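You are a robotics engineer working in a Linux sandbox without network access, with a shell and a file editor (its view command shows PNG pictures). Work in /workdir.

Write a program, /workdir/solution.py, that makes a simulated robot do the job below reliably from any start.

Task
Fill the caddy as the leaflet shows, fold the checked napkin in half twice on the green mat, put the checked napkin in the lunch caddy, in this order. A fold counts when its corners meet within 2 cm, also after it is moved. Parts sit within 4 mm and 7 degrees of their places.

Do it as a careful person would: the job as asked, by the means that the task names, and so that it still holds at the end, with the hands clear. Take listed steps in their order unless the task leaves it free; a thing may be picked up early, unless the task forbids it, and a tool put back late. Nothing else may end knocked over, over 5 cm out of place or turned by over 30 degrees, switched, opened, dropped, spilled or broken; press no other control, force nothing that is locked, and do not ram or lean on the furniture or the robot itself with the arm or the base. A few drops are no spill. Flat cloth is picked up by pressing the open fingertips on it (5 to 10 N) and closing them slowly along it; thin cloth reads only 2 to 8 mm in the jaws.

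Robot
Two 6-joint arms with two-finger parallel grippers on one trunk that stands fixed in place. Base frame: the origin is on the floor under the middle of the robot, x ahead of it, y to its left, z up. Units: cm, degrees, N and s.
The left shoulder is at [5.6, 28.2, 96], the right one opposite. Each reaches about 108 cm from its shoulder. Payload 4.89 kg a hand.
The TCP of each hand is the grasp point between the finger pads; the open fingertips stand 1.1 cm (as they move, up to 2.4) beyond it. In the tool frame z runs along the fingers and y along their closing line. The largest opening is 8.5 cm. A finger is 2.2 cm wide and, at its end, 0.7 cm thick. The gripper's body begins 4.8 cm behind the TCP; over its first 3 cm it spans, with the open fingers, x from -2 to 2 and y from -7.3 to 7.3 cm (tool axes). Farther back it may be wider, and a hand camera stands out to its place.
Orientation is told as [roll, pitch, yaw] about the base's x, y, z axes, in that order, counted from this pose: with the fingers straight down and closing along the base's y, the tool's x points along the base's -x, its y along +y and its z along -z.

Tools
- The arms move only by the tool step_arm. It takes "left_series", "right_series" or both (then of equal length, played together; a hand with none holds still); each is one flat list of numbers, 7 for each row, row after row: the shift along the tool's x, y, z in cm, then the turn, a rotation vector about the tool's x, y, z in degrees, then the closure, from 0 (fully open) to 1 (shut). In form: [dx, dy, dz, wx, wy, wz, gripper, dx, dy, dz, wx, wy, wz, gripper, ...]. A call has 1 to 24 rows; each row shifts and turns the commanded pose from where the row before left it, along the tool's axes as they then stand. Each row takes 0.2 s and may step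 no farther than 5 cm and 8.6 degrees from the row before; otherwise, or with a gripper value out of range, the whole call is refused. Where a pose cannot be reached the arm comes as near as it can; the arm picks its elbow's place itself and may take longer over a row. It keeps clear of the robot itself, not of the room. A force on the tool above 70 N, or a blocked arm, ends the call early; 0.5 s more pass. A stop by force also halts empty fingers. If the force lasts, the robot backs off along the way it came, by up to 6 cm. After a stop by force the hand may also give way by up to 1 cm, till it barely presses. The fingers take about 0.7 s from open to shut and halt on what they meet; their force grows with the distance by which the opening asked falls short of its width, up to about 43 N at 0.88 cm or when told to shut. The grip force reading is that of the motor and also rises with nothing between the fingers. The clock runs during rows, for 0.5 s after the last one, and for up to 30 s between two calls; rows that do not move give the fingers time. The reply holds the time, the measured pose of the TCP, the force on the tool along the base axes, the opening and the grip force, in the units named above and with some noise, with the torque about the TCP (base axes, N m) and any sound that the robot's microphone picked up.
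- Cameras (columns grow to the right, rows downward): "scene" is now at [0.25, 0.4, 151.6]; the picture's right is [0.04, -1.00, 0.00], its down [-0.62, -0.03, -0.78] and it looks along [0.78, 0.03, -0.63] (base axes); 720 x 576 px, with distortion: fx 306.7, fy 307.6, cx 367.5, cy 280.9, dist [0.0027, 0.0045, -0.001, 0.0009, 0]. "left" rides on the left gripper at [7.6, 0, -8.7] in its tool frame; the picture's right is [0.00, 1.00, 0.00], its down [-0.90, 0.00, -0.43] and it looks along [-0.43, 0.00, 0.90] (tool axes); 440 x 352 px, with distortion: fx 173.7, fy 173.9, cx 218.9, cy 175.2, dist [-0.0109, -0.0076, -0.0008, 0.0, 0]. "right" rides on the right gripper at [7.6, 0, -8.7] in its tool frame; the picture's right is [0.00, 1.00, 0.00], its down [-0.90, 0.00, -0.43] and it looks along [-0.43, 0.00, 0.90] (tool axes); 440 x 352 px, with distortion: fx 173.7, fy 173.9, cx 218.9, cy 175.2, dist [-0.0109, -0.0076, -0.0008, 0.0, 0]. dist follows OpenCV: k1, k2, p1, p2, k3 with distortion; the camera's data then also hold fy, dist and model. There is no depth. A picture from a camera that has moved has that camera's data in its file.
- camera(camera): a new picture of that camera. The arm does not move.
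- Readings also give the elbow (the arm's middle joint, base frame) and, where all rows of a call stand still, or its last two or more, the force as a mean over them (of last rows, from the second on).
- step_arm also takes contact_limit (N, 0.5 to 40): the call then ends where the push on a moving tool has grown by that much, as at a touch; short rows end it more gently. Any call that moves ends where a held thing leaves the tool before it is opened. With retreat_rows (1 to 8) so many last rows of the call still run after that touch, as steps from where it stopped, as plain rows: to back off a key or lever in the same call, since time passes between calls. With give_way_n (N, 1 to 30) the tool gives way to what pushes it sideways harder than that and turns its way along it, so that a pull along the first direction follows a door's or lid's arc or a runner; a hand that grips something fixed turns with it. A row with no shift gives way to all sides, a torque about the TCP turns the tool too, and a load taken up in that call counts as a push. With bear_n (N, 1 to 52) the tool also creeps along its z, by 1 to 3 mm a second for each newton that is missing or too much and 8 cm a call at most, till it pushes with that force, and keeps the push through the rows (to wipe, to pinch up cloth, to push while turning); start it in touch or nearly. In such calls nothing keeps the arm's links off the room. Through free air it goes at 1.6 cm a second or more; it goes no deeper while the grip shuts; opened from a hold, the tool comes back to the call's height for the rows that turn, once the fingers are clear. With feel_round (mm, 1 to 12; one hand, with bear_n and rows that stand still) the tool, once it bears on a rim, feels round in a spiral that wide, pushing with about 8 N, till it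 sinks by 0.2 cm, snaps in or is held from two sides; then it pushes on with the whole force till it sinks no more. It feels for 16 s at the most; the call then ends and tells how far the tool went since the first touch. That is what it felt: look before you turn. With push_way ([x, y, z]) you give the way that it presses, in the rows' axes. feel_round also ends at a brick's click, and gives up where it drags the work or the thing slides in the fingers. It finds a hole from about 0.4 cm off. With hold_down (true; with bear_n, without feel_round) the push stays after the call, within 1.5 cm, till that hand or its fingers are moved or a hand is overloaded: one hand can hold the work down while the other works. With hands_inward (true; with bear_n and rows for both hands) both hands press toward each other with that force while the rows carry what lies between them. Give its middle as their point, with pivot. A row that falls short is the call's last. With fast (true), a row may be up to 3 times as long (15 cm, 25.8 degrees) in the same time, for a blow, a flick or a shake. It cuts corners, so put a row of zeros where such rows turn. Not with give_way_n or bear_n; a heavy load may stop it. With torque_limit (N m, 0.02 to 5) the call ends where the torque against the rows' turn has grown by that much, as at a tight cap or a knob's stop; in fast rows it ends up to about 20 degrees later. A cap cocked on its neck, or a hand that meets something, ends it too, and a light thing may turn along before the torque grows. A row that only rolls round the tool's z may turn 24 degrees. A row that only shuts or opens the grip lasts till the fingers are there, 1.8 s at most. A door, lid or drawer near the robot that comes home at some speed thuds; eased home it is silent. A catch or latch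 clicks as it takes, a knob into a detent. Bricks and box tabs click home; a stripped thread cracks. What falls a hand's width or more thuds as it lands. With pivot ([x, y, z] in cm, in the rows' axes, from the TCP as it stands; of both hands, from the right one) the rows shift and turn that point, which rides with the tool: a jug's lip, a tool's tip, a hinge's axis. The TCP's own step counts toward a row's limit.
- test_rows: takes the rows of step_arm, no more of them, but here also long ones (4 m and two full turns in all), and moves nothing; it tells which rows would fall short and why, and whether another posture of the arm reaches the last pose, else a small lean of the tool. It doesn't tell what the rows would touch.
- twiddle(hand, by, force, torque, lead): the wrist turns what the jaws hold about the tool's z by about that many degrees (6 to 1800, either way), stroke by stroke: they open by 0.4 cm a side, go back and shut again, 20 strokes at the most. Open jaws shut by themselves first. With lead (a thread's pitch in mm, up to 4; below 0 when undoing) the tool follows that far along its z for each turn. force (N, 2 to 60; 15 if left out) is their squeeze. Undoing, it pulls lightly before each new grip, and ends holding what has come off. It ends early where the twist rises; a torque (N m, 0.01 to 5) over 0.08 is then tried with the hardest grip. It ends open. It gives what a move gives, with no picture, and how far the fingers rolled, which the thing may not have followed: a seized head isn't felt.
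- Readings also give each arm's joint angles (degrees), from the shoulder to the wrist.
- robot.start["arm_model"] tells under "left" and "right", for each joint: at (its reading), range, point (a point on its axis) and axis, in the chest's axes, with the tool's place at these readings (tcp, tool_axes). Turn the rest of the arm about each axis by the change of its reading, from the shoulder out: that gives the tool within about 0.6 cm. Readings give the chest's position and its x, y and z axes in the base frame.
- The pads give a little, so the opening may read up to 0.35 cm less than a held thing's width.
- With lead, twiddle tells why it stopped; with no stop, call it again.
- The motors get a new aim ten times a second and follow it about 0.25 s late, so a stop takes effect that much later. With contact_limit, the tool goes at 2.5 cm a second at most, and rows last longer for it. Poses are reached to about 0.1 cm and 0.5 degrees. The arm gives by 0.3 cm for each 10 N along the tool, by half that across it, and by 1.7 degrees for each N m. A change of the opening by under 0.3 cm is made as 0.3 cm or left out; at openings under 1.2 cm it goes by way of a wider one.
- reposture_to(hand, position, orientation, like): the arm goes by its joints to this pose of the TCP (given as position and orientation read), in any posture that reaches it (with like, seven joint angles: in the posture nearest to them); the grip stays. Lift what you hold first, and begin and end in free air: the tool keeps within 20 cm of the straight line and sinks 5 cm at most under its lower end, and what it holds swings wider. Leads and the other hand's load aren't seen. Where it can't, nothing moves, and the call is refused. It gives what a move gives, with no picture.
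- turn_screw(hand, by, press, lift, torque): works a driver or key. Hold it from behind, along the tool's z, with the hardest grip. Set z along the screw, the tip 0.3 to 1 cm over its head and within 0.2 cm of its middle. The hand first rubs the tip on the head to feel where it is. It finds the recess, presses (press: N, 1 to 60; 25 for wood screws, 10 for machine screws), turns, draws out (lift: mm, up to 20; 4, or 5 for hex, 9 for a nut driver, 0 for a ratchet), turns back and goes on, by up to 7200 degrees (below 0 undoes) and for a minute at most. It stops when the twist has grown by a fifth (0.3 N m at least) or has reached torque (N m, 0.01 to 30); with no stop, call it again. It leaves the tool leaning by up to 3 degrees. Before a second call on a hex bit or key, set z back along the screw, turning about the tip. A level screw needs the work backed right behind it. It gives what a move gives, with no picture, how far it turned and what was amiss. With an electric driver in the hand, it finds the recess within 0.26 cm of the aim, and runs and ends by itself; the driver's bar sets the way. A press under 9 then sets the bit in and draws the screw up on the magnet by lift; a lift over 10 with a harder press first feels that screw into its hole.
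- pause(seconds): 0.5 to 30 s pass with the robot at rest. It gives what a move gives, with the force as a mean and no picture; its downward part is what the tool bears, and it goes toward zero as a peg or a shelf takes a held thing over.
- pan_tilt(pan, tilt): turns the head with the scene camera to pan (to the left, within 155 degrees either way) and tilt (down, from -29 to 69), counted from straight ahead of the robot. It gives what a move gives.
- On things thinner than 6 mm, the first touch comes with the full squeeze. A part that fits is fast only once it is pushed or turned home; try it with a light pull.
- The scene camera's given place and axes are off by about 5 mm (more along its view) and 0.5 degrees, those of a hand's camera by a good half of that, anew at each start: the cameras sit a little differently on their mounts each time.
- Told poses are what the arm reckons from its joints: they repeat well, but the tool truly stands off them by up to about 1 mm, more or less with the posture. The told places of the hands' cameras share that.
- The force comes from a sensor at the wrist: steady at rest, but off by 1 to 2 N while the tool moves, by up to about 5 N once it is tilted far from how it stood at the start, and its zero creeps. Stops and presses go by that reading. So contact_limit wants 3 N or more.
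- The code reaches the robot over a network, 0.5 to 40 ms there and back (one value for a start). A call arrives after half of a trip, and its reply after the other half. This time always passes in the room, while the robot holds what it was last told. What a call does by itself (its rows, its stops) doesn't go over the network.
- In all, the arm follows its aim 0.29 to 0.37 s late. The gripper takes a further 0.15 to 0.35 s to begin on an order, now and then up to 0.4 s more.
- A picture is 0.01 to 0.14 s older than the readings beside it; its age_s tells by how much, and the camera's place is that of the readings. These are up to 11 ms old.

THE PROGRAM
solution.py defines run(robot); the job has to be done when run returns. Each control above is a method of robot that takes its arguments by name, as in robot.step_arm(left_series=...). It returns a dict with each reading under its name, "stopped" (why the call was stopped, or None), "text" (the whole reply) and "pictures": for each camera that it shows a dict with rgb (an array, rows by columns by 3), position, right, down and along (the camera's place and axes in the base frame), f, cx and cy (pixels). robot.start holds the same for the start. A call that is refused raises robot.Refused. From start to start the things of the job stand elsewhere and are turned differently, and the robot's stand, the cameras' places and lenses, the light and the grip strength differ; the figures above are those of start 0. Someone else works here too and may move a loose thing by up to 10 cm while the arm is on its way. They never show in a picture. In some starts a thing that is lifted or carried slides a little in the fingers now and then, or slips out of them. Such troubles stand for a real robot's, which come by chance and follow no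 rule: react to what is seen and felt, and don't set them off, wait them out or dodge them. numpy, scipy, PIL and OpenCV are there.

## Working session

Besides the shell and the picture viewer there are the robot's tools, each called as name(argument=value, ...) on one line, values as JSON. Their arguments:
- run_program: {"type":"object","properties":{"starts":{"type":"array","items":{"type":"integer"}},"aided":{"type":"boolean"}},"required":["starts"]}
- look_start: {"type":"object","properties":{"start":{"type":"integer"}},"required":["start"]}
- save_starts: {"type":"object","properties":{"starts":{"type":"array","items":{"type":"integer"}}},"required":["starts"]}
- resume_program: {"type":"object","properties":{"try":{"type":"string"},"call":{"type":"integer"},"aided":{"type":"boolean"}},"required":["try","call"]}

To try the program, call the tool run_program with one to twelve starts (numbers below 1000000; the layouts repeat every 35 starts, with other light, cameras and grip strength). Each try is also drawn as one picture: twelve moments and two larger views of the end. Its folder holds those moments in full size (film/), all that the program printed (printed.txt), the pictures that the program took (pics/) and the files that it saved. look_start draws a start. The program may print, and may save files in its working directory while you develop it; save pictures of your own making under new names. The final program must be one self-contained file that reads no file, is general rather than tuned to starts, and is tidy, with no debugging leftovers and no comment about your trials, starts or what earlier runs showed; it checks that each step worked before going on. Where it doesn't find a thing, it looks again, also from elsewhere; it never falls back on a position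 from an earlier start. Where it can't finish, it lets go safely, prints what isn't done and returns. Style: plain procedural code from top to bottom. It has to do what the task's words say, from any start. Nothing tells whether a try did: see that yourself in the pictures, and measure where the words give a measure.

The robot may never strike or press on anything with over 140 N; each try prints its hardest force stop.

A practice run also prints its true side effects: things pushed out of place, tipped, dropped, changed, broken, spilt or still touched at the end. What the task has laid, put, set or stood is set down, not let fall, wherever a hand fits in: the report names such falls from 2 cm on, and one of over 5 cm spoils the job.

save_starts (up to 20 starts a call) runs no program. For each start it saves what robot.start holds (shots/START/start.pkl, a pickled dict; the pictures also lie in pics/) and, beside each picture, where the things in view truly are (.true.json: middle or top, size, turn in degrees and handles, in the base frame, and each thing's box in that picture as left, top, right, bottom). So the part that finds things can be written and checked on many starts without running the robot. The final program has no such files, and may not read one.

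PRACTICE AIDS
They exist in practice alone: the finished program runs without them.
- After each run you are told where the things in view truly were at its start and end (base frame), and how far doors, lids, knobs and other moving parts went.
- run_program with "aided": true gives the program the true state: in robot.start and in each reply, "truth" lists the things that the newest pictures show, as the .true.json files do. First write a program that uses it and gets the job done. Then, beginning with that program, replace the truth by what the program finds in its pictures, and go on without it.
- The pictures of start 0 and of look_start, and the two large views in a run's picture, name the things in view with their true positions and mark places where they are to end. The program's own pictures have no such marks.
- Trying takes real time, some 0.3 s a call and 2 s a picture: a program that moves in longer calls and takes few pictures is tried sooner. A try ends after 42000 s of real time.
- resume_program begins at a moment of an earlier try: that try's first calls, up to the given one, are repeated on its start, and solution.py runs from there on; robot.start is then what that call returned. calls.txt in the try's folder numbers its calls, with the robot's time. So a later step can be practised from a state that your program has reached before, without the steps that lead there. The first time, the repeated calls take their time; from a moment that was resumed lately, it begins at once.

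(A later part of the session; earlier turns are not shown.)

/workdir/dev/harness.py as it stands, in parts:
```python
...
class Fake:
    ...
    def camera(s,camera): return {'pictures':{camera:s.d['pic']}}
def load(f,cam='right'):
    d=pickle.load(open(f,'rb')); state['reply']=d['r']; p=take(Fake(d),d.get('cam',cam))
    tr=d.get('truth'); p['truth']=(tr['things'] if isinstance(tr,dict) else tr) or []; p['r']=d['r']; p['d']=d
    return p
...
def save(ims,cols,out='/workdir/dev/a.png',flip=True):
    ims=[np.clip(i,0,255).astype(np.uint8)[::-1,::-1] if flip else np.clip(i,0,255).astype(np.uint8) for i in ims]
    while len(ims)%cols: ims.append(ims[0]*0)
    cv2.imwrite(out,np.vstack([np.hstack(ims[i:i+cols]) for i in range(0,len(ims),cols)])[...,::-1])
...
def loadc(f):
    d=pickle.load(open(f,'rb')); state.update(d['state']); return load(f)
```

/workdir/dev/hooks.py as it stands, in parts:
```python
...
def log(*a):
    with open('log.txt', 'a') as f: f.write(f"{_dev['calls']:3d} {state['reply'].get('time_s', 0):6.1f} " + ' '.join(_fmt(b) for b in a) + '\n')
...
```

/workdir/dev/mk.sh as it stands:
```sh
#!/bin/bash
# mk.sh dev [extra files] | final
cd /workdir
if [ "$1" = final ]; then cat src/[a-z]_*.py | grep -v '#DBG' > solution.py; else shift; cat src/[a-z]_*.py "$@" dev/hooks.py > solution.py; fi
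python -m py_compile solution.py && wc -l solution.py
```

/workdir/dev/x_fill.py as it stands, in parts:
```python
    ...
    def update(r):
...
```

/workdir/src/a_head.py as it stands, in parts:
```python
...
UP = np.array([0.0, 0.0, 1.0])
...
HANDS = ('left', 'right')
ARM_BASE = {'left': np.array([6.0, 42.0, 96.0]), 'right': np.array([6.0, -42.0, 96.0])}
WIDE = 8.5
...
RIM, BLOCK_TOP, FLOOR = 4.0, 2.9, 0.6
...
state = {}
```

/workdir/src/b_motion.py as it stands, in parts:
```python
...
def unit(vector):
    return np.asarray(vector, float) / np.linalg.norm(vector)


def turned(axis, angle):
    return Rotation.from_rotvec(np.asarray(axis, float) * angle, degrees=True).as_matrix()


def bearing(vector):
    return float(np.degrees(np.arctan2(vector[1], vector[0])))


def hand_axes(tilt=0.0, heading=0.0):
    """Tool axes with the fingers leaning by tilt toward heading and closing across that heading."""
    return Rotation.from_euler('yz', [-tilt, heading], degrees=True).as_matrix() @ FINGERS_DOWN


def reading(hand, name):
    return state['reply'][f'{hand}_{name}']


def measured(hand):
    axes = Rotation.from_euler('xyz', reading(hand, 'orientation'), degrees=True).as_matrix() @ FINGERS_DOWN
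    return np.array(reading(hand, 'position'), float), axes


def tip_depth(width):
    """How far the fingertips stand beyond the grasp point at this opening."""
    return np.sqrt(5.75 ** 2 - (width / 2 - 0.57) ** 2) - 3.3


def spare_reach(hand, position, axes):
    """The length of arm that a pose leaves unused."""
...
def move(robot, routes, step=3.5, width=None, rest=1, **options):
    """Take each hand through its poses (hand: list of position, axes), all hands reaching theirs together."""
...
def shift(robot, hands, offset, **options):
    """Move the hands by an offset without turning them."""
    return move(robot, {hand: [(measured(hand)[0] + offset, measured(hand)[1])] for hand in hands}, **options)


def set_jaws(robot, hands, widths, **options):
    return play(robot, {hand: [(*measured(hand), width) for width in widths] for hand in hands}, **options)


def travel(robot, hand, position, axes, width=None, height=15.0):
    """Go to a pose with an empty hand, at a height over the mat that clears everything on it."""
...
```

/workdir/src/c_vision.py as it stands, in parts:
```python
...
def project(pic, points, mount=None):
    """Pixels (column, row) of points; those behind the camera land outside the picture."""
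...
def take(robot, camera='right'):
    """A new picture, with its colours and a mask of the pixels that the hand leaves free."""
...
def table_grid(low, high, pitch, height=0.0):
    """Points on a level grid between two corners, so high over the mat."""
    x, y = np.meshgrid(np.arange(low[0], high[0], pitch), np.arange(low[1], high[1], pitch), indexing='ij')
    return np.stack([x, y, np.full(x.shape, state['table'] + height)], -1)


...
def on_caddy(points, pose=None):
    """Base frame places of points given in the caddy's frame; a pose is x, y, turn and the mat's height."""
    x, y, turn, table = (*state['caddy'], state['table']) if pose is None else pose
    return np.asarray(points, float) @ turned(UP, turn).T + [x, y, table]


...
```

```bash
cd /workdir; cat > src/e_napkin.py <<'E'


# ---------------------------------------------------------------- seeing the napkin

def from_above(pic, image, grid):
    """An image of the picture's size, resampled on a level grid; zero where the picture shows nothing."""
    pixels = project(pic, grid).astype(np.float32)
    return cv2.remap(np.asarray(image * pic['free'], np.float32), pixels[..., 0], pixels[..., 1], cv2.INTER_LINEAR)


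def largest_patch(mask, weights, gap):
    """The heaviest connected patch of a mask, after holes and necks up to gap cells wide are taken out."""
    brush = cv2.getStructuringElement(cv2.MORPH_ELLIPSE, (gap, gap))
    mask = cv2.morphologyEx(cv2.morphologyEx(mask.astype(np.uint8), cv2.MORPH_CLOSE, brush), cv2.MORPH_OPEN, brush)
    labels = cv2.connectedComponents(mask)[1]
    return (labels == np.bincount(labels.ravel(), (weights * mask).ravel()).argmax()) & (mask > 0)


def napkin_in(pic, height=0.15):
    """The napkin's outline: its points, its corners (near right first, counter-clockwise) and its area; or None."""
    grid = table_grid(state['caddy'][:2] - [32, 25], state['caddy'][:2] + [42, 72], 0.15, height)
    red, white = (from_above(pic, pic['colours'][name], grid) for name in ('red', 'grey'))
    patch = largest_patch(red + white > 0.5, red, 5)
    if (red * patch).sum() * 0.15 ** 2 < 25:
        return None
    border = max(cv2.findContours(patch.astype(np.uint8), cv2.RETR_EXTERNAL, cv2.CHAIN_APPROX_NONE)[0], key=len)
    rows, columns = border[:, 0, 1], border[:, 0, 0]
    in_view = cv2.erode(from_above(pic, 1, grid), np.ones((7, 7)))[rows, columns] > 0.99
    points = grid[rows, columns, :2]
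    corners = cv2.boxPoints(cv2.minAreaRect(points.astype(np.float32))).astype(float)
    corners = corners[np.argsort([bearing(corner - corners.mean(0)) for corner in corners])]
    for reach in (2.0, 1.0, 0.5):
        lines = []
        for first, second in zip(corners, np.roll(corners, -1, 0)):
            along, length = unit(second - first), np.linalg.norm(second - first)
            ahead, aside = (points - first) @ along, (points - first) @ [along[1], -along[0]]
            near = in_view & (np.abs(aside) < reach) & (ahead > 1) & (ahead < length - 1)
            if near.sum() > 25:
                line = cv2.fitLine(points[near].astype(np.float32), cv2.DIST_L1, 0, 0.01, 0.01).ravel()
                along, first = line[:2], line[2:]
            lines.append([along[1], -along[0], along[1] * first[0] - along[0] * first[1]])
        lines = np.array(lines)
        corners = np.array([np.linalg.lstsq(lines[[k - 1, k], :2], lines[[k - 1, k], 2], rcond=None)[0] for k in range(4)])
    quad = corners.astype(np.float32)
    stray = np.array([cv2.pointPolygonTest(quad, tuple(point), True) for point in points[in_view]])
    return dict(points=points, corners=corners, centre=corners.mean(0), area=cv2.contourArea(border) * 0.15 ** 2,
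                sides=np.linalg.norm(np.roll(corners, -1, 0) - corners, axis=1), seen=in_view.mean(),
                stray=np.abs(stray).max(initial=0))


def viewing_pose(hand, spot, distance):
    """The most upright pose within reach from which a hand's camera sees a spot on the mat past the fingers."""
    for tilt in range(0, 46, 3):
        axes = hand_axes(tilt, bearing(spot - ARM_BASE[hand][:2]))
        position = [*spot, state['table']] - axes @ (np.array([7.6, 0, -8.7]) + distance * unit([-0.05, 0, 1]))
        if spare_reach(hand, position, axes) > 1.5:
            break
    return position, axes


def look_at_napkin(robot, hand, spot, distance=38.0):
    """The napkin's outline, looked for at a spot and then around it till it is wholly in view; or None."""
    napkin = None
    for offset in ((0, 0), (0, 0), (-10, -15), (5, 15), (0, 0)):
        spot = napkin['centre'] if napkin else spot + offset
        travel(robot, hand, *viewing_pose(hand, spot, distance), WIDE)
        napkin = napkin_in(take(robot, hand))
        log('napkin', napkin and [napkin[key] for key in ('sides', 'area', 'seen', 'stray')], napkin and napkin['corners'].round(1).tolist())  #DBG
        if napkin and napkin['seen'] > 0.85:
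            break
        distance += 4
    return napkin


def mat_edge(pic):
    """How far ahead of the robot the mat begins, left of the caddy."""
    grid = table_grid(state['caddy'][:2] + [-40, 18], state['caddy'][:2] + [0, 40], 0.2)
    green = from_above(pic, pic['colours']['mat'], grid).sum(1) / np.maximum(from_above(pic, 1, grid).sum(1), 10)
    return grid[np.argmax(gaussian_filter1d(green, 2) > 0.5), 0, 0]


# ---------------------------------------------------------------- handling the napkin

def tip_pose(tip, axes, width):
    return np.asarray(tip, float) - axes[:, 2] * tip_depth(width), axes


def fingertips(hand):
    position, axes = measured(hand)
    return position + axes[:, 2] * tip_depth(max(reading(hand, 'grip_width'), 0))


def stand_by(robot, hand):
    """Take an empty hand up and out of the other one's way and view."""
    place, heading = ((-14, 62, 22), -60) if hand == 'left' else ((-20, -6, 22), 50)
    travel(robot, hand, on_caddy(place), hand_axes(0, heading), WIDE)


def hover(spot, axes, width, height):
    """The pose that has the lowest edge of the fingertips so high over a spot of the mat."""
    edge = 1.1 * axes[:, 0] * np.sign(axes[2, 0]) * min(abs(axes[2, 0]) / 0.1, 1)
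    return tip_pose([*spot, state['table'] + height] + edge, axes, width)


def drag(robot, hand, start, end):
    """Press the open fingertips on the cloth at a spot and heading, and slide it to another."""
    poses = [hover(spot, hand_axes(0, heading), WIDE, 0.5) for spot, heading in (start, end)]
    travel(robot, hand, poses[0][0] + UP * 5, poses[0][1], WIDE, 10)
    move(robot, {hand: poses[:1]}, step=2.0)
    set_jaws(robot, [hand], [WIDE] * 4, bear_n=5)
    move(robot, {hand: [([*poses[1][0][:2], measured(hand)[0][2]], poses[1][1])]}, step=1.5, bear_n=5)
    shift(robot, [hand], UP * 6, step=2.0, rest=0)


def pinch(robot, grips, width):
    """Pinch the cloth up with each hand at its spot and axes; True if all of them hold it."""
    for hand, (spot, axes) in grips.items():
        position = hover(spot, axes, width, 5)[0]
        travel(robot, hand, position - 2 * axes[:, 2], axes, width, 10)
    move(robot, {hand: [hover(spot, axes, width, 0.5)] for hand, (spot, axes) in grips.items()}, step=2.0)
    closing = list(np.arange(width - P['pace'], 1.3, -P['pace']))  #DBG
    set_jaws(robot, grips, [width] * 4 + closing + [0, 0], bear_n=P['force'])
    if state['reply']['stopped']:
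        set_jaws(robot, grips, [0, 0])
    log('pinched', [reading(hand, 'grip_width') for hand in grips], [fingertips(hand) for hand in grips])  #DBG
    return cloth_held(grips)


def cloth_held(hands):
    return all(reading(hand, 'grip_width') > 0.11 for hand in hands)


def lay_down(robot, hands, end, hang, slide, floor=0.0, leans=(20, 40)):
    """Lift the pinched cloth till it hangs, and lay it toward the robot so that the fingertips finish at end."""
    tips = {hand: fingertips(hand) for hand in hands}
    middle = np.mean(list(tips.values()), axis=0)
    upright = {hand: measured(hand)[1] for hand in hands}

    def poses(hand, stations):
        return [tip_pose(tips[hand] - middle + [x, y, state['table'] + z], turned([0, 1, 0], -lean) @ upright[hand], 0)
                for x, y, z, lean in stations]

    top = floor + hang + 1.0
    lift = [(*middle[:2], hang + 1.3, leans[0])]
    over = [(end[0] + hang + slide, end[1], top, leans[0])]
    down = np.linspace(over[0], (*end, floor + 1.2, leans[1]), 6)[1:]
    log('reach', [min(spare_reach(hand, *pose) for pose in poses(hand, [*lift, *over, *down])) for hand in hands])  #DBG
    for stations, step, rest in ((lift, 1.5, 2), (over, 1.5, 2), (down, 1.3, 1)):
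        move(robot, {hand: poses(hand, stations) for hand in hands}, step=step, rest=rest)
        log('  held', [reading(hand, 'grip_width') for hand in hands])  #DBG
        peek(robot)  #DBG
    set_jaws(robot, hands, [1.6, 1.6])
    move(robot, {hand: [(measured(hand)[0] + offset, measured(hand)[1]) for offset in ([-2.5, 0, 1], [-4, 0, 8])]
                 for hand in hands}, step=1.2)


def halve(robot, napkin, splay, slide):
    """Fold the napkin across its length: lift it by its middle line, and lay both halves down as they hang."""
    corners = napkin['corners']
    ends = {'right': corners[:2].mean(0), 'left': corners[2:].mean(0)}
    across = unit(ends['left'] - ends['right'])
    grips = {}
    for hand, inward in (('left', -across), ('right', across)):
        spot = ends[hand] + P['inset'] * inward
        for tilt in range(splay, 25, 3):
            grips[hand] = (spot, hand_axes(tilt, bearing(inward)))
            if spare_reach(hand, *hover(*grips[hand], 0, 0)) > 0.7:
                break
        log('grip', hand, spot, tilt)  #DBG
    held = pinch(robot, grips, P['width'])
    peek(robot)  #DBG
    if held:
        lay_down(robot, HANDS, (state['mat edge'] + 4.5, napkin['centre'][1]), 13.2, slide)
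    return held
E
cat > dev/x1.py <<'E'

P = dict(width=4.5, pace=0.6, force=7, inset=1.8)
def peek(robot, cam='scene'):
    robot.camera(camera=cam)
def restore(robot):
    import glob, pickle
    t = robot.start['time_s']
    for f in sorted(glob.glob('/workdir/dev/moments/*.pkl')):
        d = pickle.load(open(f, 'rb'))
        if abs(d['r']['time_s'] - t) < 0.3:
            state.update(d['state']); state['reply'] = robot.start; state['seated'] = 9
            return
    raise SystemExit('no moment')
def run(robot):
    restore(robot)
    stand_by(robot, 'right')
    napkin = look_at_napkin(robot, 'left', state['caddy'][:2] + [12, 42])
    state['mat edge'] = mat_edge(take(robot, 'left'))
    log('mat edge', state['mat edge'], state['caddy'][0] - 20.8)
    c = napkin['corners']; near = (c[0] + c[3]) / 2; inward = unit(napkin['centre'] - near)
    y0 = state['caddy'][1] + 11.3 + 4
    drag(robot, 'left', (near + 2.5 * inward, bearing(inward)), ([state['mat edge'] + 4.5, y0 + 15], 0))
    stand_by(robot, 'left')
    napkin = look_at_napkin(robot, 'right', np.array([state['mat edge'] + 17, y0 + 15]))
    if not halve(robot, napkin, 0, 5): return
    stand_by(robot, 'left')
    napkin = look_at_napkin(robot, 'right', np.array([state['mat edge'] + 10, y0 + 15]))
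    stand_by(robot, 'right')
    c = napkin['corners']; near = (c[0] + c[3]) / 2; inward = unit(napkin['centre'] - near)
    drag(robot, 'left', (napkin['centre'], bearing(inward)), ([state['mat edge'] + 17.5, y0 + 10], -90))
    stand_by(robot, 'left')
    napkin = look_at_napkin(robot, 'right', np.array([state['mat edge'] + 17, y0 + 10]))
    if not halve(robot, napkin, 12, 7): return
    stand_by(robot, 'left')
    napkin = look_at_napkin(robot, 'right', np.array([state['mat edge'] + 10, y0 + 10]), 28)
E
mkdir -p dev/moments; cp runs/015_start11/c155.pkl dev/moments/11.pkl; cp runs/015_start18/c185.pkl dev/moments/18.pkl; cp runs/015_start102/c136.pkl dev/moments/102.pkl; cp runs/015_start103/c149.pkl dev/moments/103.pkl; cp runs/015_start105/c140.pkl dev/moments/105.pkl; dev/mk.sh dev dev/x1.py; python - <<'E'
import json,glob,collections
C=collections.Counter()
for s in range(35):
    for f in glob.glob(f'/workdir/shots/{s}/**/*.true.json',recursive=True):
        d=json.load(open(f)); d=d['things'] if isinstance(d,dict) else d
        c=[t.get('centre') or t.get('top') for t in d if 'caddy' in t['name']]
        if c: C[(round(c[0][0]+6.3,1),c[0][1])]+=1; print(s,(round(c[0][0]+6.3),round(c[0][1])),end='; '); break
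print(C)
E
```

```text
1076 solution.py
0 (80, -13); 1 (80, -13); 2 (80, -13); 3 (80, -18); 4 (86, -13); 5 (80, -18); 6 (80, -8); 7 (80, -18); 8 (86, -18); 9 (80, -13); 10 (86, -18); 11 (80, -23); 12 (80, -23); 13 (80, -13); 14 (80, -23); 15 (80, -13); 16 (80, -13); 17 (80, -13); 18 (80, -3); 19 (80, -13); 20 (80, -13); 21 (80, -13); 22 (80, -8); 23 (80, -13); 24 (86, -18); 25 (80, -13); 26 (80, -13); 27 (80, -13); 28 (80, -18); 29 (80, -13); 30 (80, -13); 31 (86, -18); 32 (86, -18); 33 (80, -18); 34 (80, -13); Counter({(80.5, -13.0): 18, (80.5, -18.0): 5, (85.5, -18.0): 5, (80.5, -23.0): 3, (80.5, -8.0): 2, (85.5, -13.0): 1, (80.5, -3.0): 1})
```

resume_program(try="runs/015_start102", call=135, aided=true)

```text
start 102: the program ran to its end; ended at 289 s after 20 calls; force stops 0; side effects: lc napkin is still touched; picture: runs/016_start102/film.png
truly, at the start (base frame, cm): salt shaker middle [76.6, -2.7, 77.3], turned -110.0 degrees; pepper shaker middle [95.1, -1.2, 77.3], turned -91.0 degrees; dill shaker middle [83.7, 4.9, 77.3], turned -86.0 degrees; match safe middle [75.5, -44.4, 77.8], turned -71.0 degrees; oil bottle middle [85.3, -35.4, 78.8], turned -119.0 degrees; enamel cup middle [76.1, 7.8, 76.5], turned -76.0 degrees; enamel cup middle [85.9, -1.3, 76.5], turned -94.0 degrees; enamel cup middle [77.2, -34.8, 76.5], turned -73.0 degrees; enamel cup middle [87.3, -42.8, 76.5], turned -83.0 degrees; checked napkin middle [97.0, 23.9, 74.0], its own corners [[82.0, 38.8, 74.2], [82.0, 9.0, 74.0], [112.0, 8.9, 74.0], [112.0, 39.0, 74.0]], 100% lying open; green mat top [107.5, -6.5, 74.0], turned -90.0 degrees; lunch caddy top [79.2, -18.0, 74.6], turned -90.0 degrees; lunch caddy middle [85.5, -18.0, 76.0], turned -90.0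 degrees
truly, at the end (base frame, cm): salt shaker middle [93.3, -10.1, 77.9], turned -170.0 degrees; pepper shaker middle [93.4, -15.4, 77.9], turned -90.0 degrees; dill shaker middle [93.4, -20.7, 77.9], turned -87.0 degrees; match safe middle [93.4, -26.1, 78.4], turned -72.0 degrees; oil bottle middle [99.6, -25.4, 79.4], turned -119.0 degrees; enamel cup middle [99.5, -10.7, 77.1], turned -76.0 degrees; enamel cup middle [99.5, -18.0, 81.2], turned -114.0 degrees; enamel cup middle [99.3, -10.7, 81.2], turned -9.0 degrees; enamel cup middle [99.5, -18.1, 77.1], turned -134.0 degrees; checked napkin middle [91.4, 12.5, 74.2], its own corners [[79.0, 27.7, 74.2], [78.7, -2.3, 74.0], [104.1, -2.6, 74.0], [104.0, 27.4, 74.0]], 87% lying open; green mat top [107.5, -6.5, 74.0], turned -90.0 degrees; lunch caddy top [79.2, -18.0, 74.6], turned -90.0 degrees; wing nut middle [99.0, 42.0, 76.9], turned -10.0 degrees; lunch caddy middle [85.5, -18.0, 76.0], turned -90.0 degrees; crank handle middle [104.0, 41.9, 77.5], turned 180.0 degrees; nylon washer middle [99.0, 47.0, 76.9], turned 180.0 degrees
```

```bash
cd /workdir; cut -c1-330 runs/016_start102/log.txt; ls runs/016_start102
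```

```text
  3  256.6    true napkin ((82.00 38.80 74.20) (82.00 9.00 74.00) (112.00 8.90 74.00) (112.00 39.00 74.00)) top 74.40 open 1.00 pairs 30.00 30.00 all 42.43
  3  256.6 napkin ([29.36 29.44 29.57 29.23] 836.38 0.83 0.46) ((82.20 9.40) (111.60 9.10) (111.80 38.60) (82.20 38.60))
  5  258.4    true napkin ((82.00 38.80 74.20) (82.00 9.00 74.00) (112.00 8.90 74.00) (112.00 39.00 74.00)) top 74.40 open 1.00 pairs 30.00 30.00 all 42.43
  5  258.4 napkin ([29.55 29.57 29.55 29.32] 867.36 0.93 0.45) ((82.20 9.30) (111.70 9.00) (111.70 38.60) (82.20 38.60))
  6  258.4    true napkin ((82.00 38.80 74.20) (82.00 9.00 74.00) (112.00 8.90 74.00) (112.00 39.00 74.00)) top 74.40 open 1.00 pairs 30.00 30.00 all 42.43
  6  258.4 mat edge 74.79 64.59
 15  275.8    true napkin ((76.30 27.10 74.20) (76.60 -2.80 74.00) (106.60 -2.50 74.00) (106.30 27.50 74.00)) top 74.40 open 1.00 pairs 30.00 30.00 all 42.43
 15  275.8 napkin ([29.7  30.12 30.39 29.97] 870.59 0.89 0.38) ((76.80 -2.90) (106.50 -2.50) (106.50 27.60) (76.10 27.00))
 15  275.8 grip left [91.32 25.51] 0
 15  275.8 grip right [91.62 -0.93] 21
 19  289.1 pinched (0.15 0.00) ([91.43 25.47 74.1 ] [91.68  0.38 74.43])
 20  289.1    true napkin ((79.00 27.70 74.20) (78.70 -2.30 74.00) (104.10 -2.60 74.00) (104.00 27.40 74.00)) top 75.50 open 0.87 pairs 25.00 25.40 all 39.35
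 20  289.1 END real 89.03
c003.pkl
c005.pkl
c006.pkl
c015.pkl
c020.pkl
calls.txt
film
film.png
log.txt
pics
printed.txt
solution.py
```

```bash
cd /workdir; ls runs/016_start102/pics runs/016_start102/film; cat > dev/t11.py <<'E'
exec(open('/workdir/dev/harness.py').read())
ims=[loadc(f'/workdir/runs/016_start102/c{n:03d}.pkl')['rgb'] for n in (3,5,15)]
save(ims,3)
E
python dev/t11.py
```

```text
runs/016_start102/film:
00_0s.png
01_18s.png
02_36s.png
03_57s.png
04_75s.png
05_98s.png
06_128s.png
07_153s.png
08_184s.png
09_223s.png
10_263s.png
11_289s.png

runs/016_start102/pics:
169_left.json
169_left.png
171_left.json
171_left.png
172_left.json
172_left.png
182_right.json
182_right.png
188_scene.json
188_scene.png
```

View /workdir/dev/a.png

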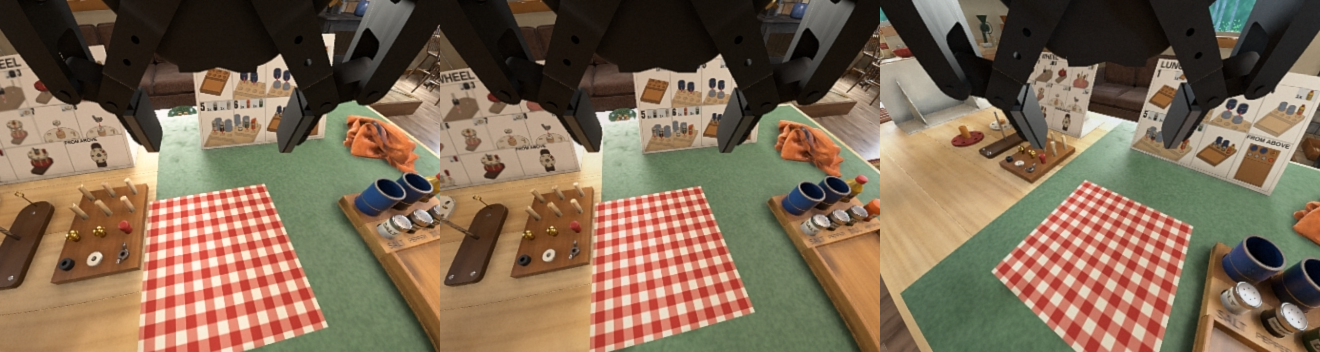

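```bash
cd /workdir; python - <<'E'
s=open('src/e_napkin.py').read()
s=s.replace("distance * unit([-0.05, 0, 1])","distance * unit([-0.17, 0, 1])")
old=s[s.index("def mat_edge"):s.index("# ---------------------------------------------------------------- handling")]
new='''def find_mat_edge(robot):
    """How far ahead of the robot the mat begins, left of the caddy."""
    travel(robot, 'right', *viewing_pose('right', state['caddy'][:2] + [-18, 22], 36), WIDE)
    pic = take(robot)
    grid = table_grid(state['caddy'][:2] + [-36, 16], state['caddy'][:2] + [0, 30], 0.2)
    green = from_above(pic, pic['colours']['mat'], grid).sum(1) / np.maximum(from_above(pic, 1, grid).sum(1), 10)
    return grid[np.argmax(gaussian_filter1d(green, 2) > 0.5), 0, 0]


'''
s=s.replace(old,new)
open('src/e_napkin.py','w').write(s)
E
cat > dev/x0.py <<'E'

P = dict(width=4.5, pace=0.6, force=7, inset=1.8)
def peek(robot, cam='scene'):
    for t in (lambda tr: tr['things'] if isinstance(tr, dict) else tr)(robot.camera(camera=cam).get('truth') or []):
        if t['name'] == 'checked napkin': return np.array(t['own_corners'])
def restore(robot):
    import glob, pickle
    t = robot.start['time_s']
    for f in sorted(glob.glob('/workdir/dev/moments/*.pkl')):
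        d = pickle.load(open(f, 'rb'))
        if abs(d['r']['time_s'] - t) < 0.3:
            state.update(d['state']); state['reply'] = robot.start; state['seated'] = 9
            return
    raise SystemExit('no moment')
E
cat > dev/x2.py <<'E'

def run(robot):
    restore(robot)
    state['mat edge'] = find_mat_edge(robot)
    log('mat edge', state['mat edge'], state['caddy'][0] - 20.8)
    stand_by(robot, 'right')
    y0 = state['caddy'][1] + 11.3 + 4
    for k, (W, pace, force, inset, tilt) in enumerate(TRIALS):
        c = peek(robot)[[1, 2, 3, 0], :2]
        if k:
            far = (c[1] + c[2]) / 2 - [2.5, 0]
            drag(robot, 'left', (far, 0), (far + [6, 0], 0))
            c = peek(robot)[[1, 2, 3, 0], :2]
        near = (c[0] + c[3]) / 2; inward = unit(c.mean(0) - near)
        drag(robot, 'left', (near + 2.5 * inward, bearing(inward)), ([state['mat edge'] + 4.5, y0 + 15], 0))
        c = peek(robot)[[1, 2, 3, 0], :2]
        ends = {'right': c[:2].mean(0), 'left': c[2:].mean(0)}; across = unit(ends['left'] - ends['right'])
        grips = {h: (ends[h] + inset * w, hand_axes(tilt, bearing(w))) for h, w in (('left', -across), ('right', across))}
        P.update(pace=pace, force=force)
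        pinch(robot, grips, W)
        d = peek(robot)[[1, 2, 3, 0], :2]
        v = np.array([across[1], -across[0]])
        log('RESULT', k, (W, pace, force, inset, tilt), 'flat', np.linalg.norm(c[1] - c[0]), np.linalg.norm(c[2] - c[3]), 'w', [reading(h, 'grip_width') for h in HANDS],
            'pulled L', (d[3] - c[3]) @ v, (c[2] - d[2]) @ v, 'R', (d[0] - c[0]) @ v, (c[1] - d[1]) @ v, 'stop', str(state['reply']['stopped'])[:50])
        peek(robot, 'left'); peek(robot, 'right')
        set_jaws(robot, HANDS, [2.5, 2.5])
        shift(robot, HANDS, UP * 7)
        stand_by(robot, 'right')
E
echo "TRIALS = [(7,.4,7,1.8,0),(4.5,.6,7,1.8,0),(8.5,.4,7,1.8,0),(3,.3,7,1.8,0),(4.5,.6,10,1.8,0),(4.5,.6,7,3.5,0),(6,.4,5,1.8,0),(7,.4,7,1.8,12)]" > dev/xp.py; dev/mk.sh dev dev/x0.py dev/x2.py dev/xp.py
```

```text
1086 solution.py
```

resume_program(try="runs/015_start105", call=139, aided=true)

```text
start 105: the program ran to its end; ended at 596 s after 204 calls; force stops 0; side effects: none; picture: runs/017_start105/film.png
truly, at the start (base frame, cm): salt shaker middle [66.1, 3.3, 77.3], turned -88.0 degrees; pepper shaker middle [88.8, 4.0, 77.3], turned -79.0 degrees; dill shaker middle [79.5, 11.4, 77.3], turned -102.0 degrees; match safe middle [69.6, -37.5, 77.8], turned -98.0 degrees; oil bottle middle [78.8, -32.0, 78.8], turned -109.0 degrees; enamel cup middle [69.9, 12.7, 76.5], turned -92.0 degrees; enamel cup middle [75.6, 3.9, 76.5], turned -85.0 degrees; enamel cup middle [70.4, -30.5, 76.5], turned -74.0 degrees; enamel cup middle [80.6, -39.9, 76.5], turned -93.0 degrees; checked napkin middle [92.0, 28.9, 74.0], its own corners [[77.0, 43.8, 74.2], [77.0, 14.0, 74.0], [107.0, 13.9, 74.0], [107.0, 44.0, 74.0]], 100% lying open;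 green mat top [102.5, -1.5, 74.0], turned -90.0 degrees; lunch caddy top [74.2, -13.0, 74.6], turned -90.0 degrees; lunch caddy middle [80.5, -13.0, 76.0], turned -90.0 degrees; wing nut middle [94.0, 47.0, 76.9], turned -10.0 degrees; crank handle middle [99.0, 46.9, 77.5], turned 180.0 degrees; nylon washer middle [94.0, 52.0, 76.9], turned 180.0 degrees
truly, at the end (base frame, cm): salt shaker middle [88.5, -5.0, 77.9], turned -89.0 degrees; pepper shaker middle [88.5, -10.4, 77.9], turned -89.0 degrees; dill shaker middle [88.4, -15.8, 77.9], turned -101.0 degrees; match safe middle [88.4, -21.1, 78.4], turned -98.0 degrees; oil bottle middle [94.6, -20.3, 79.4], turned -109.0 degrees; enamel cup middle [94.5, -5.7, 77.1], turned -92.0 degrees; enamel cup middle [94.5, -5.7, 81.2], turned -125.0 degrees; enamel cup middle [94.5, -13.0, 81.2], turned -84.0 degrees; enamel cup middle [94.6, -13.0, 77.1], turned -132.0 degrees; checked napkin middle [71.3, 17.4, 74.5], its own corners [[63.6, 31.9, 74.6], [66.0, 2.5, 74.0], [77.4, 2.3, 74.0], [78.4, 32.0, 74.0]], 48% lying open; green mat top [102.5, -1.5, 74.0], turned -90.0 degrees; lunch caddy top [74.2, -13.0, 74.6], turned -90.0 degrees; lunch caddy middle [80.5, -13.0, 76.0], turned -90.0 degrees; parts holder middle [101.5, 52.0, 75.6], turned -90.0 degrees
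```

```bash
cd /workdir; grep -v "true napkin" runs/017_start105/log.txt | cut -c1-230; cat > dev/t11.py <<'E'
exec(open('/workdir/dev/harness.py').read())
ims=[]
for f in sorted(glob.glob(sys.argv[1]+'/c*.pkl')):
    d=pickle.load(open(f,'rb'))
    if d['cam']!='scene' and d['r'][d['cam']+'_grip_width']<1:
        ims.append(cv2.resize(d['pic']['rgb'][130:250,140:300],None,fx=2,fy=2,interpolation=cv2.INTER_CUBIC))
save(ims,4)
E
python dev/t11.py runs/017_start105
```

```text
  2  256.1 mat edge 59.79 59.59
 15  285.3 pinched (0.16 0.16) ([76.79 30.2  74.11] [77.13  3.92 74.11])
 16  285.3 RESULT 0 (7 0.40 7 1.80 0) flat 30.00 30.00 w (0.16 0.16) pulled L 4.30 3.70 R 3.70 3.90 stop None
 41  326.5 pinched (0.16 0.16) ([75.23 30.18 74.1 ] [75.21  3.82 74.12])
 42  326.5 RESULT 1 (4.50 0.60 7 1.80 0) flat 25.70 26.90 w (0.16 0.16) pulled L 2.30 2.00 R 2.40 2.10 stop None
 67  369.9 pinched (0.16 0.19) ([74.99 30.11 74.07] [74.98  3.81 74.14])
 68  369.9 RESULT 2 (8.50 0.40 7 1.80 0) flat 25.20 26.30 w (0.16 0.19) pulled L 4.30 4.10 R 4.40 4.30 stop None
 93  419.1 pinched (0.16 0.16) ([73.18 30.04 74.09] [73.45  4.04 74.11])
 94  419.1 RESULT 3 (3 0.30 7 1.80 0) flat 21.30 23.80 w (0.16 0.16) pulled L 1.60 1.30 R 1.60 1.30 stop None
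119  460.2 pinched (0.16 0.16) ([72.79 30.04 74.09] [73.07  3.91 74.12])
120  460.2 RESULT 4 (4.50 0.60 10 1.80 0) flat 21.20 22.40 w (0.16 0.16) pulled L 2.10 2.30 R 2.10 2.20 stop None
124  463.9 STRAYED left [ 0.   -0.02 -0.5 ] ()
124  463.9 STRAYED right [-0.05 -0.03 -0.52] ()
145  505.9 pinched (0.19 0.16) ([72.16 28.79 74.08] [73.04  6.05 74.11])
146  505.9 RESULT 5 (4.50 0.60 7 3.50 0) flat 20.41 21.81 w (0.19 0.16) pulled L 2.41 2.10 R 2.21 2.31 stop None
171  546.9 pinched (0.16 0.16) ([71.99 30.13 74.08] [72.9   4.2  74.11])
172  546.9 RESULT 6 (6 0.40 5 1.80 0) flat 19.80 21.41 w (0.16 0.16) pulled L 2.90 2.91 R 3.19 3.20 stop None
197  589.1 pinched (0.16 0.19) ([70.97 28.96 74.29] [71.78  5.42 74.34])
198  589.1 RESULT 7 (7 0.40 7 1.80 12) flat 16.80 20.10 w (0.16 0.19) pulled L 4.01 3.31 R 3.61 3.70 stop None
204  596.4 END real 997.81
```

View /workdir/dev/a.png

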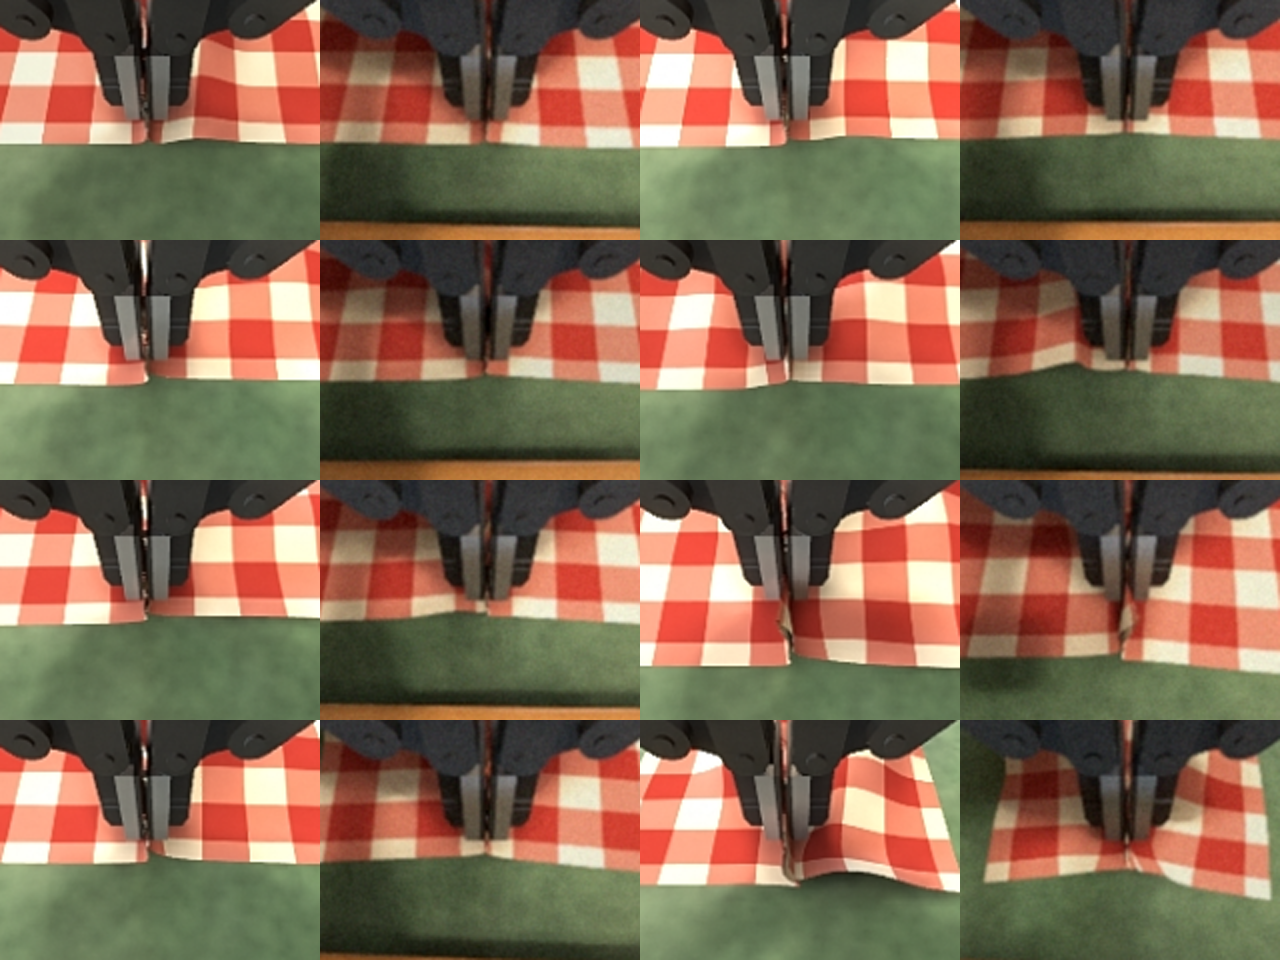

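```bash
cd /workdir; python - <<'E'
s=open('src/e_napkin.py').read()
old=s[s.index("def lay_down"):]
new='''def lay_down(robot, end, hang, slide, floor, lean):
    """Lift the pinched cloth till it hangs, and lay it toward the robot so that the fingertips finish at end."""
    tips = {hand: fingertips(hand) for hand in HANDS}
    middle = np.mean(list(tips.values()), axis=0)
    upright = {hand: measured(hand)[1] for hand in HANDS}

    def poses(hand, stations):
        return [tip_pose(tips[hand] - middle + [x, y, state['table'] + z], turned([0, 1, 0], -angle) @ upright[hand], 0)
                for x, y, z, angle in stations]

    start = (end[0] + hang + slide, end[1])
    top = hang + (RIM + 2.0 if floor else 1.0)
    legs = [[(*middle[:2], top, 20)], [(*start, top, 20)], np.linspace((*start, floor + hang + 0.7, 20), (*end, floor + 1.2, lean), 6)]
    log('reach', [min(spare_reach(hand, *pose) for leg in legs for pose in poses(hand, leg)) for hand in HANDS])  #DBG
    for leg in legs:
        move(robot, {hand: poses(hand, leg) for hand in HANDS}, step=1.5, rest=2)
        log('  held', [reading(hand, 'grip_width') for hand in HANDS], [reading(hand, 'force') for hand in HANDS])  #DBG
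        peek(robot)  #DBG
    peek(robot, 'right')  #DBG
    set_jaws(robot, HANDS, [1.6, 1.6])
    away = ([-1.0, 0, 2], [-1.5, 0, 9]) if floor else ([-2.5, 0, 1], [-4, 0, 8])
    move(robot, {hand: [(measured(hand)[0] + offset, measured(hand)[1]) for offset in away] for hand in HANDS}, step=1.2)


def grips_along(right_end, left_end, splay):
    """Where and how each hand pinches a line across the cloth, leaning outward by splay or as its reach needs."""
    grips = {}
    for hand, end, other in (('left', left_end, right_end), ('right', right_end, left_end)):
        inward = unit(other - end)
        for tilt in range(splay, 25, 3):
            grips[hand] = (end + P['inset'] * inward, hand_axes(tilt, bearing(inward)))
            if spare_reach(hand, *hover(*grips[hand], 0, 0)) > 0.7:
                break
        log('grip', hand, grips[hand][0], tilt)  #DBG
    return grips


def halve(robot, napkin, splay, width, slide):
    """Fold the napkin across its length: lift it by its middle line, and lay both halves down as they hang."""
    corners = napkin['corners']
    held = pinch(robot, grips_along(corners[:2].mean(0), corners[2:].mean(0), splay), width)
    peek(robot); peek(robot, 'left'); peek(robot, 'right')  #DBG
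    if held:
        hang = 15 - width / 2
        lay_down(robot, (state['mat edge'] + 2.5 + width / 2, napkin['centre'][1]), hang, slide, 0, 40)
    return held


def stow(robot, napkin):
    """Pinch the folded napkin along its near edge and lay it in the caddy's tray."""
    corners = napkin['corners']
    inward = unit(corners[1:3].mean(0) - corners[[0, 3]].mean(0)) * P['stow inset']
    held = pinch(robot, grips_along(corners[0] + inward, corners[3] + inward, 12), P['stow width'])
    peek(robot); peek(robot, 'left'); peek(robot, 'right')  #DBG
    if held:
        lay_down(robot, on_caddy([-12.5, 0, 0])[:2], 12.5, 2.0, FLOOR, 22)
    return held
'''
s=s.replace(old,new)
open('src/e_napkin.py','w').write(s)
E
cat > dev/x1.py <<'E'

def napkin_stage(robot):
    state['mat edge'] = find_mat_edge(robot)
    log('mat edge', state['mat edge'], state['caddy'][0] - 20.8)
    stand_by(robot, 'right')
    napkin = look_at_napkin(robot, 'left', state['caddy'][:2] + [12, 42])
    c = napkin['corners']; near = (c[0] + c[3]) / 2; inward = unit(napkin['centre'] - near)
    y0 = state['caddy'][1] + 11.3 + 4
    drag(robot, 'left', (near + 2.5 * inward, bearing(inward)), ([state['mat edge'] + 4.5, y0 + 15], 0))
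    stand_by(robot, 'left')
    napkin = look_at_napkin(robot, 'right', np.array([state['mat edge'] + 17, y0 + 15]))
    if not halve(robot, napkin, 0, P['w1'], 5): return
    stand_by(robot, 'left')
    log('FOLD1')
    napkin = look_at_napkin(robot, 'right', np.array([state['mat edge'] + 10, y0 + 15]))
    stand_by(robot, 'right')
    c = napkin['corners']; near = (c[0] + c[3]) / 2; inward = unit(napkin['centre'] - near)
    drag(robot, 'left', (napkin['centre'], bearing(inward)), ([state['mat edge'] + 17.5, y0 + 10], -90))
    stand_by(robot, 'left')
    napkin = look_at_napkin(robot, 'right', np.array([state['mat edge'] + 17, y0 + 10]))
    if not halve(robot, napkin, 12, P['w2'], 7): return
    stand_by(robot, 'left')
    log('FOLD2')
    napkin = look_at_napkin(robot, 'right', np.array([state['mat edge'] + 10, y0 + 10]), 28)
    if not stow(robot, napkin): return
    stand_by(robot, 'left')
    log('STOWED')
    napkin = look_at_napkin(robot, 'right', on_caddy([-6.3, 0, 0])[:2], 28)

def run(robot):
    restore(robot)
    napkin_stage(robot)
E
echo "P.update({'w1': 7, 'w2': 5.5, 'pace': 0.4, 'stow inset': 2.0, 'stow width': 5.0})" > dev/xp.py; dev/mk.sh dev dev/x0.py dev/x1.py dev/xp.py
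cat > dev/nlog.py <<'E'
import sys,re,numpy as np
np.set_printoptions(precision=1,suppress=True,linewidth=200)
for d in sys.argv[1:]:
    print('==',d); on=False; last=None
    for l in open(d+'/log.txt'):
        if 'mat edge' in l: on=True
        if not on: continue
        if 'true napkin' in l:
            n=[float(x) for x in re.findall(r'-?\d+\.\d+',l.split('true napkin')[1])]
            c=np.array(n[:12]).reshape(4,3)
            if last is not None and np.abs(c-last).max()<0.11: continue
            last=c
            if n[-1]>36: print(l[:11],'  T',' '.join(f'({a:.1f} {b:.1f})' for a,b,_ in c),'top',n[12])
            else: print(l[:11],'  T c1',c[1],'c2-c1',c[2]-c[1],'c3-c0',c[3]-c[0],'c0-c1',c[0]-c[1],'top',n[12],'all',n[-1])
        else: print(l.rstrip()[:200])
E
```

```text
1105 solution.py
```

resume_program(try="runs/015_start102", call=135, aided=true)

```text
start 102: the program ran to its end; ended at 421 s after 87 calls; force stops 0; side effects: none; picture: runs/018_start102/film.png
truly, at the start (base frame, cm): salt shaker middle [76.6, -2.7, 77.3], turned -110.0 degrees; pepper shaker middle [95.1, -1.2, 77.3], turned -91.0 degrees; dill shaker middle [83.7, 4.9, 77.3], turned -86.0 degrees; match safe middle [75.5, -44.4, 77.8], turned -71.0 degrees; oil bottle middle [85.3, -35.4, 78.8], turned -119.0 degrees; enamel cup middle [76.1, 7.8, 76.5], turned -76.0 degrees; enamel cup middle [85.9, -1.3, 76.5], turned -94.0 degrees; enamel cup middle [77.2, -34.8, 76.5], turned -73.0 degrees; enamel cup middle [87.3, -42.8, 76.5], turned -83.0 degrees; checked napkin middle [97.0, 23.9, 74.0], its own corners [[82.0, 38.8, 74.2], [82.0, 9.0, 74.0], [112.0, 8.9, 74.0], [112.0, 39.0, 74.0]], 100% lying open; green mat top [107.5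, -6.5, 74.0], turned -90.0 degrees; lunch caddy top [79.2, -18.0, 74.6], turned -90.0 degrees; lunch caddy middle [85.5, -18.0, 76.0], turned -90.0 degrees
truly, at the end (base frame, cm): salt shaker middle [93.3, -10.1, 77.9], turned -170.0 degrees; pepper shaker middle [93.4, -15.4, 77.9], turned -90.0 degrees; dill shaker middle [93.4, -20.7, 77.9], turned -87.0 degrees; match safe middle [93.4, -26.1, 78.4], turned -72.0 degrees; oil bottle middle [99.6, -25.4, 79.4], turned -119.0 degrees; enamel cup middle [99.5, -10.7, 77.1], turned -76.0 degrees; enamel cup middle [99.5, -18.0, 81.2], turned -114.0 degrees; enamel cup middle [99.3, -10.7, 81.2], turned -9.0 degrees; enamel cup middle [99.5, -18.1, 77.1], turned -134.0 degrees; checked napkin middle [75.9, -17.9, 75.3], its own corners [[82.8, -24.4, 75.4], [82.4, -22.6, 75.4], [82.8, -23.3, 75.5], [81.6, -25.6, 75.0]], 17% lying open; green mat top [107.5, -6.5, 74.0], turned -90.0 degrees; lunch caddy top [79.2, -18.0, 74.6], turned -90.0 degrees; lunch caddy middle [85.5, -18.0, 76.0], turned -90.0 degrees; nylon washer middle [99.0, 47.0, 76.9], turned 180.0 degrees; wing nut middle [99.0, 42.0, 76.9], turned -10.0 degrees; axle spacer middle [99.0, 52.0, 76.7], turned 180.0 degrees
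```

```bash
cd /workdir; python dev/nlog.py runs/018*
```

```text
== runs/018_start102
  2  253.7 mat edge 64.99 64.59
  5  259.9    T (82.0 38.8) (82.0 9.0) (112.0 8.9) (112.0 39.0) top 74.4
  5  259.9 napkin ([29.44 29.4  29.56 29.4 ] 865.23 1.00 0.62) ((82.00 9.20) (111.40 9.20) (111.80 38.60) (82.20 38.60))
 14  277.9    T (66.8 27.0) (66.9 -2.9) (96.9 -2.7) (96.8 27.3) top 74.4
 14  277.9 napkin ([29.93 30.32 30.42 29.99] 907.62 0.96 0.30) ((67.00 -3.00) (96.90 -3.00) (96.90 27.40) (66.50 27.00))
 14  277.9 grip left [81.7  25.39] 0
 14  277.9 grip right [81.91 -1.16] 0
 18  302.2 pinched (0.21 0.15) ([81.75 25.36 74.08] [81.96 -1.09 74.09])
 19  302.2    T (71.0 27.2) (71.1 -2.8) (92.8 -3.0) (93.1 27.1) top 75.5
 21  302.2 reach (17.08 8.06)
 22  305.2   held (0.21 0.15) ((-0.40 0.50 0.00) (0.40 0.90 0.00))
 23  305.2    T c1 [80.6 -2.4 75.3] c2-c1 [ 1.2 -1.1  0.6] c3-c0 [ 0.6 -0.8 -1.6] c0-c1 [ 1.3 29.6  0.3] top 87.5 all 30.7
 24  307.1   held (0.21 0.15) ((-0.80 0.30 0.70) (0.50 0.70 0.10))
 25  307.1    T c1 [85.9 -2.4 75.6] c2-c1 [ 1.4 -1.1  0.5] c3-c0 [ 0.4 -0.8 -1.6] c0-c1 [ 1.7 29.6  0.2] top 87.8 all 30.7
 26  311.5   held (0.21 0.15) ((0.20 0.80 1.20) (0.80 1.40 0.50))
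 27  311.5    T c1 [81.4 -2.6 74. ] c2-c1 [ 0.1 -0.8  0.1] c3-c0 [ 1.9 -0.7  0. ] c0-c1 [-0.2 29.9  0. ] top 76.4 all 30.7
 32  319.3 FOLD1
 35  323.3    T c1 [81.4 -2.6 74. ] c2-c1 [ 0.2 -0.7  0.1] c3-c0 [ 1.7 -0.7  0. ] c0-c1 [-0.3 30.   0. ] top 75.8 all 30.7
 35  323.3 napkin ([12.79 30.73 14.57 30.2 ] 411.14 1.00 0.75) ((69.00 -3.00) (81.80 -3.50) (82.90 27.20) (68.30 27.20))
 45  344.8    T c1 [68.4  0.5 74. ] c2-c1 [-0.7 -0.2  0.1] c3-c0 [-0.6 -1.6  0. ] c0-c1 [29.7  1.9  0. ] top 75.9 all 30.47
 45  344.8 napkin ([30.55 14.96 29.79 12.83] 412.09 1.00 1.15) ((67.70 0.10) (98.20 0.60) (97.00 15.60) (67.40 12.90))
 45  344.8 grip left [82.3  12.43] 12
 45  344.8 grip right [82.85  2.16] 12
 49  358.0 pinched (0.21 0.21) ([82.43 11.18 74.34] [82.77  3.41 74.31])
 50  358.0    T c1 [71.2  0.9 74. ] c2-c1 [-0.7 -0.3  0.1] c3-c0 [-0.2 -1.2  0. ] c0-c1 [23.6  0.8  0. ] top 76.2 all 24.33
 52  358.0 reach (12.93 6.15)
 53  361.0   held (0.21 0.21) ((-0.20 0.30 0.60) (0.80 0.60 0.60))
 54  361.0    T c1 [81.7  2.  74.8] c2-c1 [-1.2 -0.6 -0.4] c3-c0 [ 0.1 -1.   0.5] c0-c1 [ 2.5 -0.5  0.2] top 88.6 all 4.06
 55  363.2   held (0.21 0.21) ((0.10 0.40 0.80) (0.40 0.20 0.80))
 56  363.2    T c1 [88.7  1.9 75.2] c2-c1 [-1.4 -0.6 -0.3] c3-c0 [ 0.  -1.   0.5] c0-c1 [ 2.6 -0.4  0.2] top 89.0 all 4.2
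 57  368.5   held (0.21 0.21) ((0.10 0.50 1.10) (1.10 1.40 1.20))
 58  368.5    T c1 [82.   3.5 74.5] c2-c1 [ 0.4 -0.8 -0.1] c3-c0 [-0.4 -1.1 -0.3] c0-c1 [ 0.6 -1.7 -0.1] top 76.7 all 2.84
 63  376.9 FOLD2
 66  381.1    T c1 [82.1  3.4 74.4] c2-c1 [ 0.4 -0.7  0. ] c3-c0 [-0.5 -1.2 -0.3] c0-c1 [ 0.5 -1.7  0. ] top 76.6 all 2.92
 66  381.1 napkin ([13.65 13.69 14.74 15.2 ] 201.94 1.00 0.84) ((69.00 -0.10) (82.60 0.50) (82.60 14.10) (67.90 15.10))
 66  381.1 grip left [70.06 13.26] 12
 66  381.1 grip right [70.87  1.69] 12
 70  393.7 pinched (0.21 0.21) ([70.27 11.93 74.35] [70.97  2.98 74.33])
 71  393.7    T c1 [79.1  2.8 76. ] c2-c1 [ 0.2 -0.9  0. ] c3-c0 [-0.5 -1.1 -0.6] c0-c1 [ 0.4 -1.7  0.1] top 77.1 all 2.85
 73  393.7 reach (2.67 15.48)
 74  397.6   held (0.21 0.21) ((-0.30 0.40 0.40) (0.40 0.00 1.70))
 75  397.6    T c1 [72.4  2.6 82.9] c2-c1 [ 0.4 -0.7 -0.4] c3-c0 [ 1.5 -0.2  1.9] c0-c1 [ 0.8 -1.7  0.1] top 93.8 all 3.59
 76  402.9   held (0.21 0.21) ((-0.20 0.50 0.90) (0.20 0.70 0.50))
 77  402.9    T c1 [ 89.1 -22.9  83.1] c2-c1 [ 0.4 -0.7 -0.4] c3-c0 [ 1.7 -0.3  2.1] c0-c1 [ 0.8 -1.7  0. ] top 94.1 all 3.83
 78  407.9   held (0.21 0.21) ((-0.20 0.60 1.00) (0.90 -0.20 1.40))
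 79  407.9    T c1 [ 82.2 -22.6  75.9] c2-c1 [ 0.5 -0.7  0.2] c3-c0 [-1.4 -1.1 -0.4] c0-c1 [ 0.5 -1.7  0.1] top 77.3 all 2.96
 84  416.9 STOWED
 87  421.1    T c1 [ 82.4 -22.6  75.4] c2-c1 [ 0.4 -0.7  0.1] c3-c0 [-1.2 -1.2 -0.4] c0-c1 [ 0.4 -1.8  0. ] top 77.1 all 3.13
 87  421.1 napkin ([11.18 13.65 10.93 13.85] 150.51 1.00 0.79) ((72.10 -25.30) (83.30 -25.90) (82.10 -12.20) (71.20 -11.50))
 87  421.1 END real 787.30
```

```bash
cd /workdir; cat > dev/t11.py <<'E'
exec(open('/workdir/dev/harness.py').read())
ims=[]
for n in sys.argv[3:]:
    d=pickle.load(open(f'{sys.argv[1]}/c{int(n):03d}.pkl','rb')); im=d['pic']['rgb']
    if d['cam']=='scene': im=im[::-1,::-1][112:464,140:580]
    ims.append(im)
save(ims,int(sys.argv[2]))
E
ls runs/018_start102/*.pkl | xargs -n1 basename | tr '\n' ' '; python dev/t11.py runs/018_start102 3 20 21 28 35 45 51 52 59 66 73 80 87
```

```text
c002.pkl c005.pkl c014.pkl c019.pkl c020.pkl c021.pkl c023.pkl c025.pkl c027.pkl c028.pkl c035.pkl c045.pkl c050.pkl c051.pkl c052.pkl c054.pkl c056.pkl c058.pkl c059.pkl c066.pkl c071.pkl c072.pkl c073.pkl c075.pkl c077.pkl c079.pkl c080.pkl c087.pkl 
```

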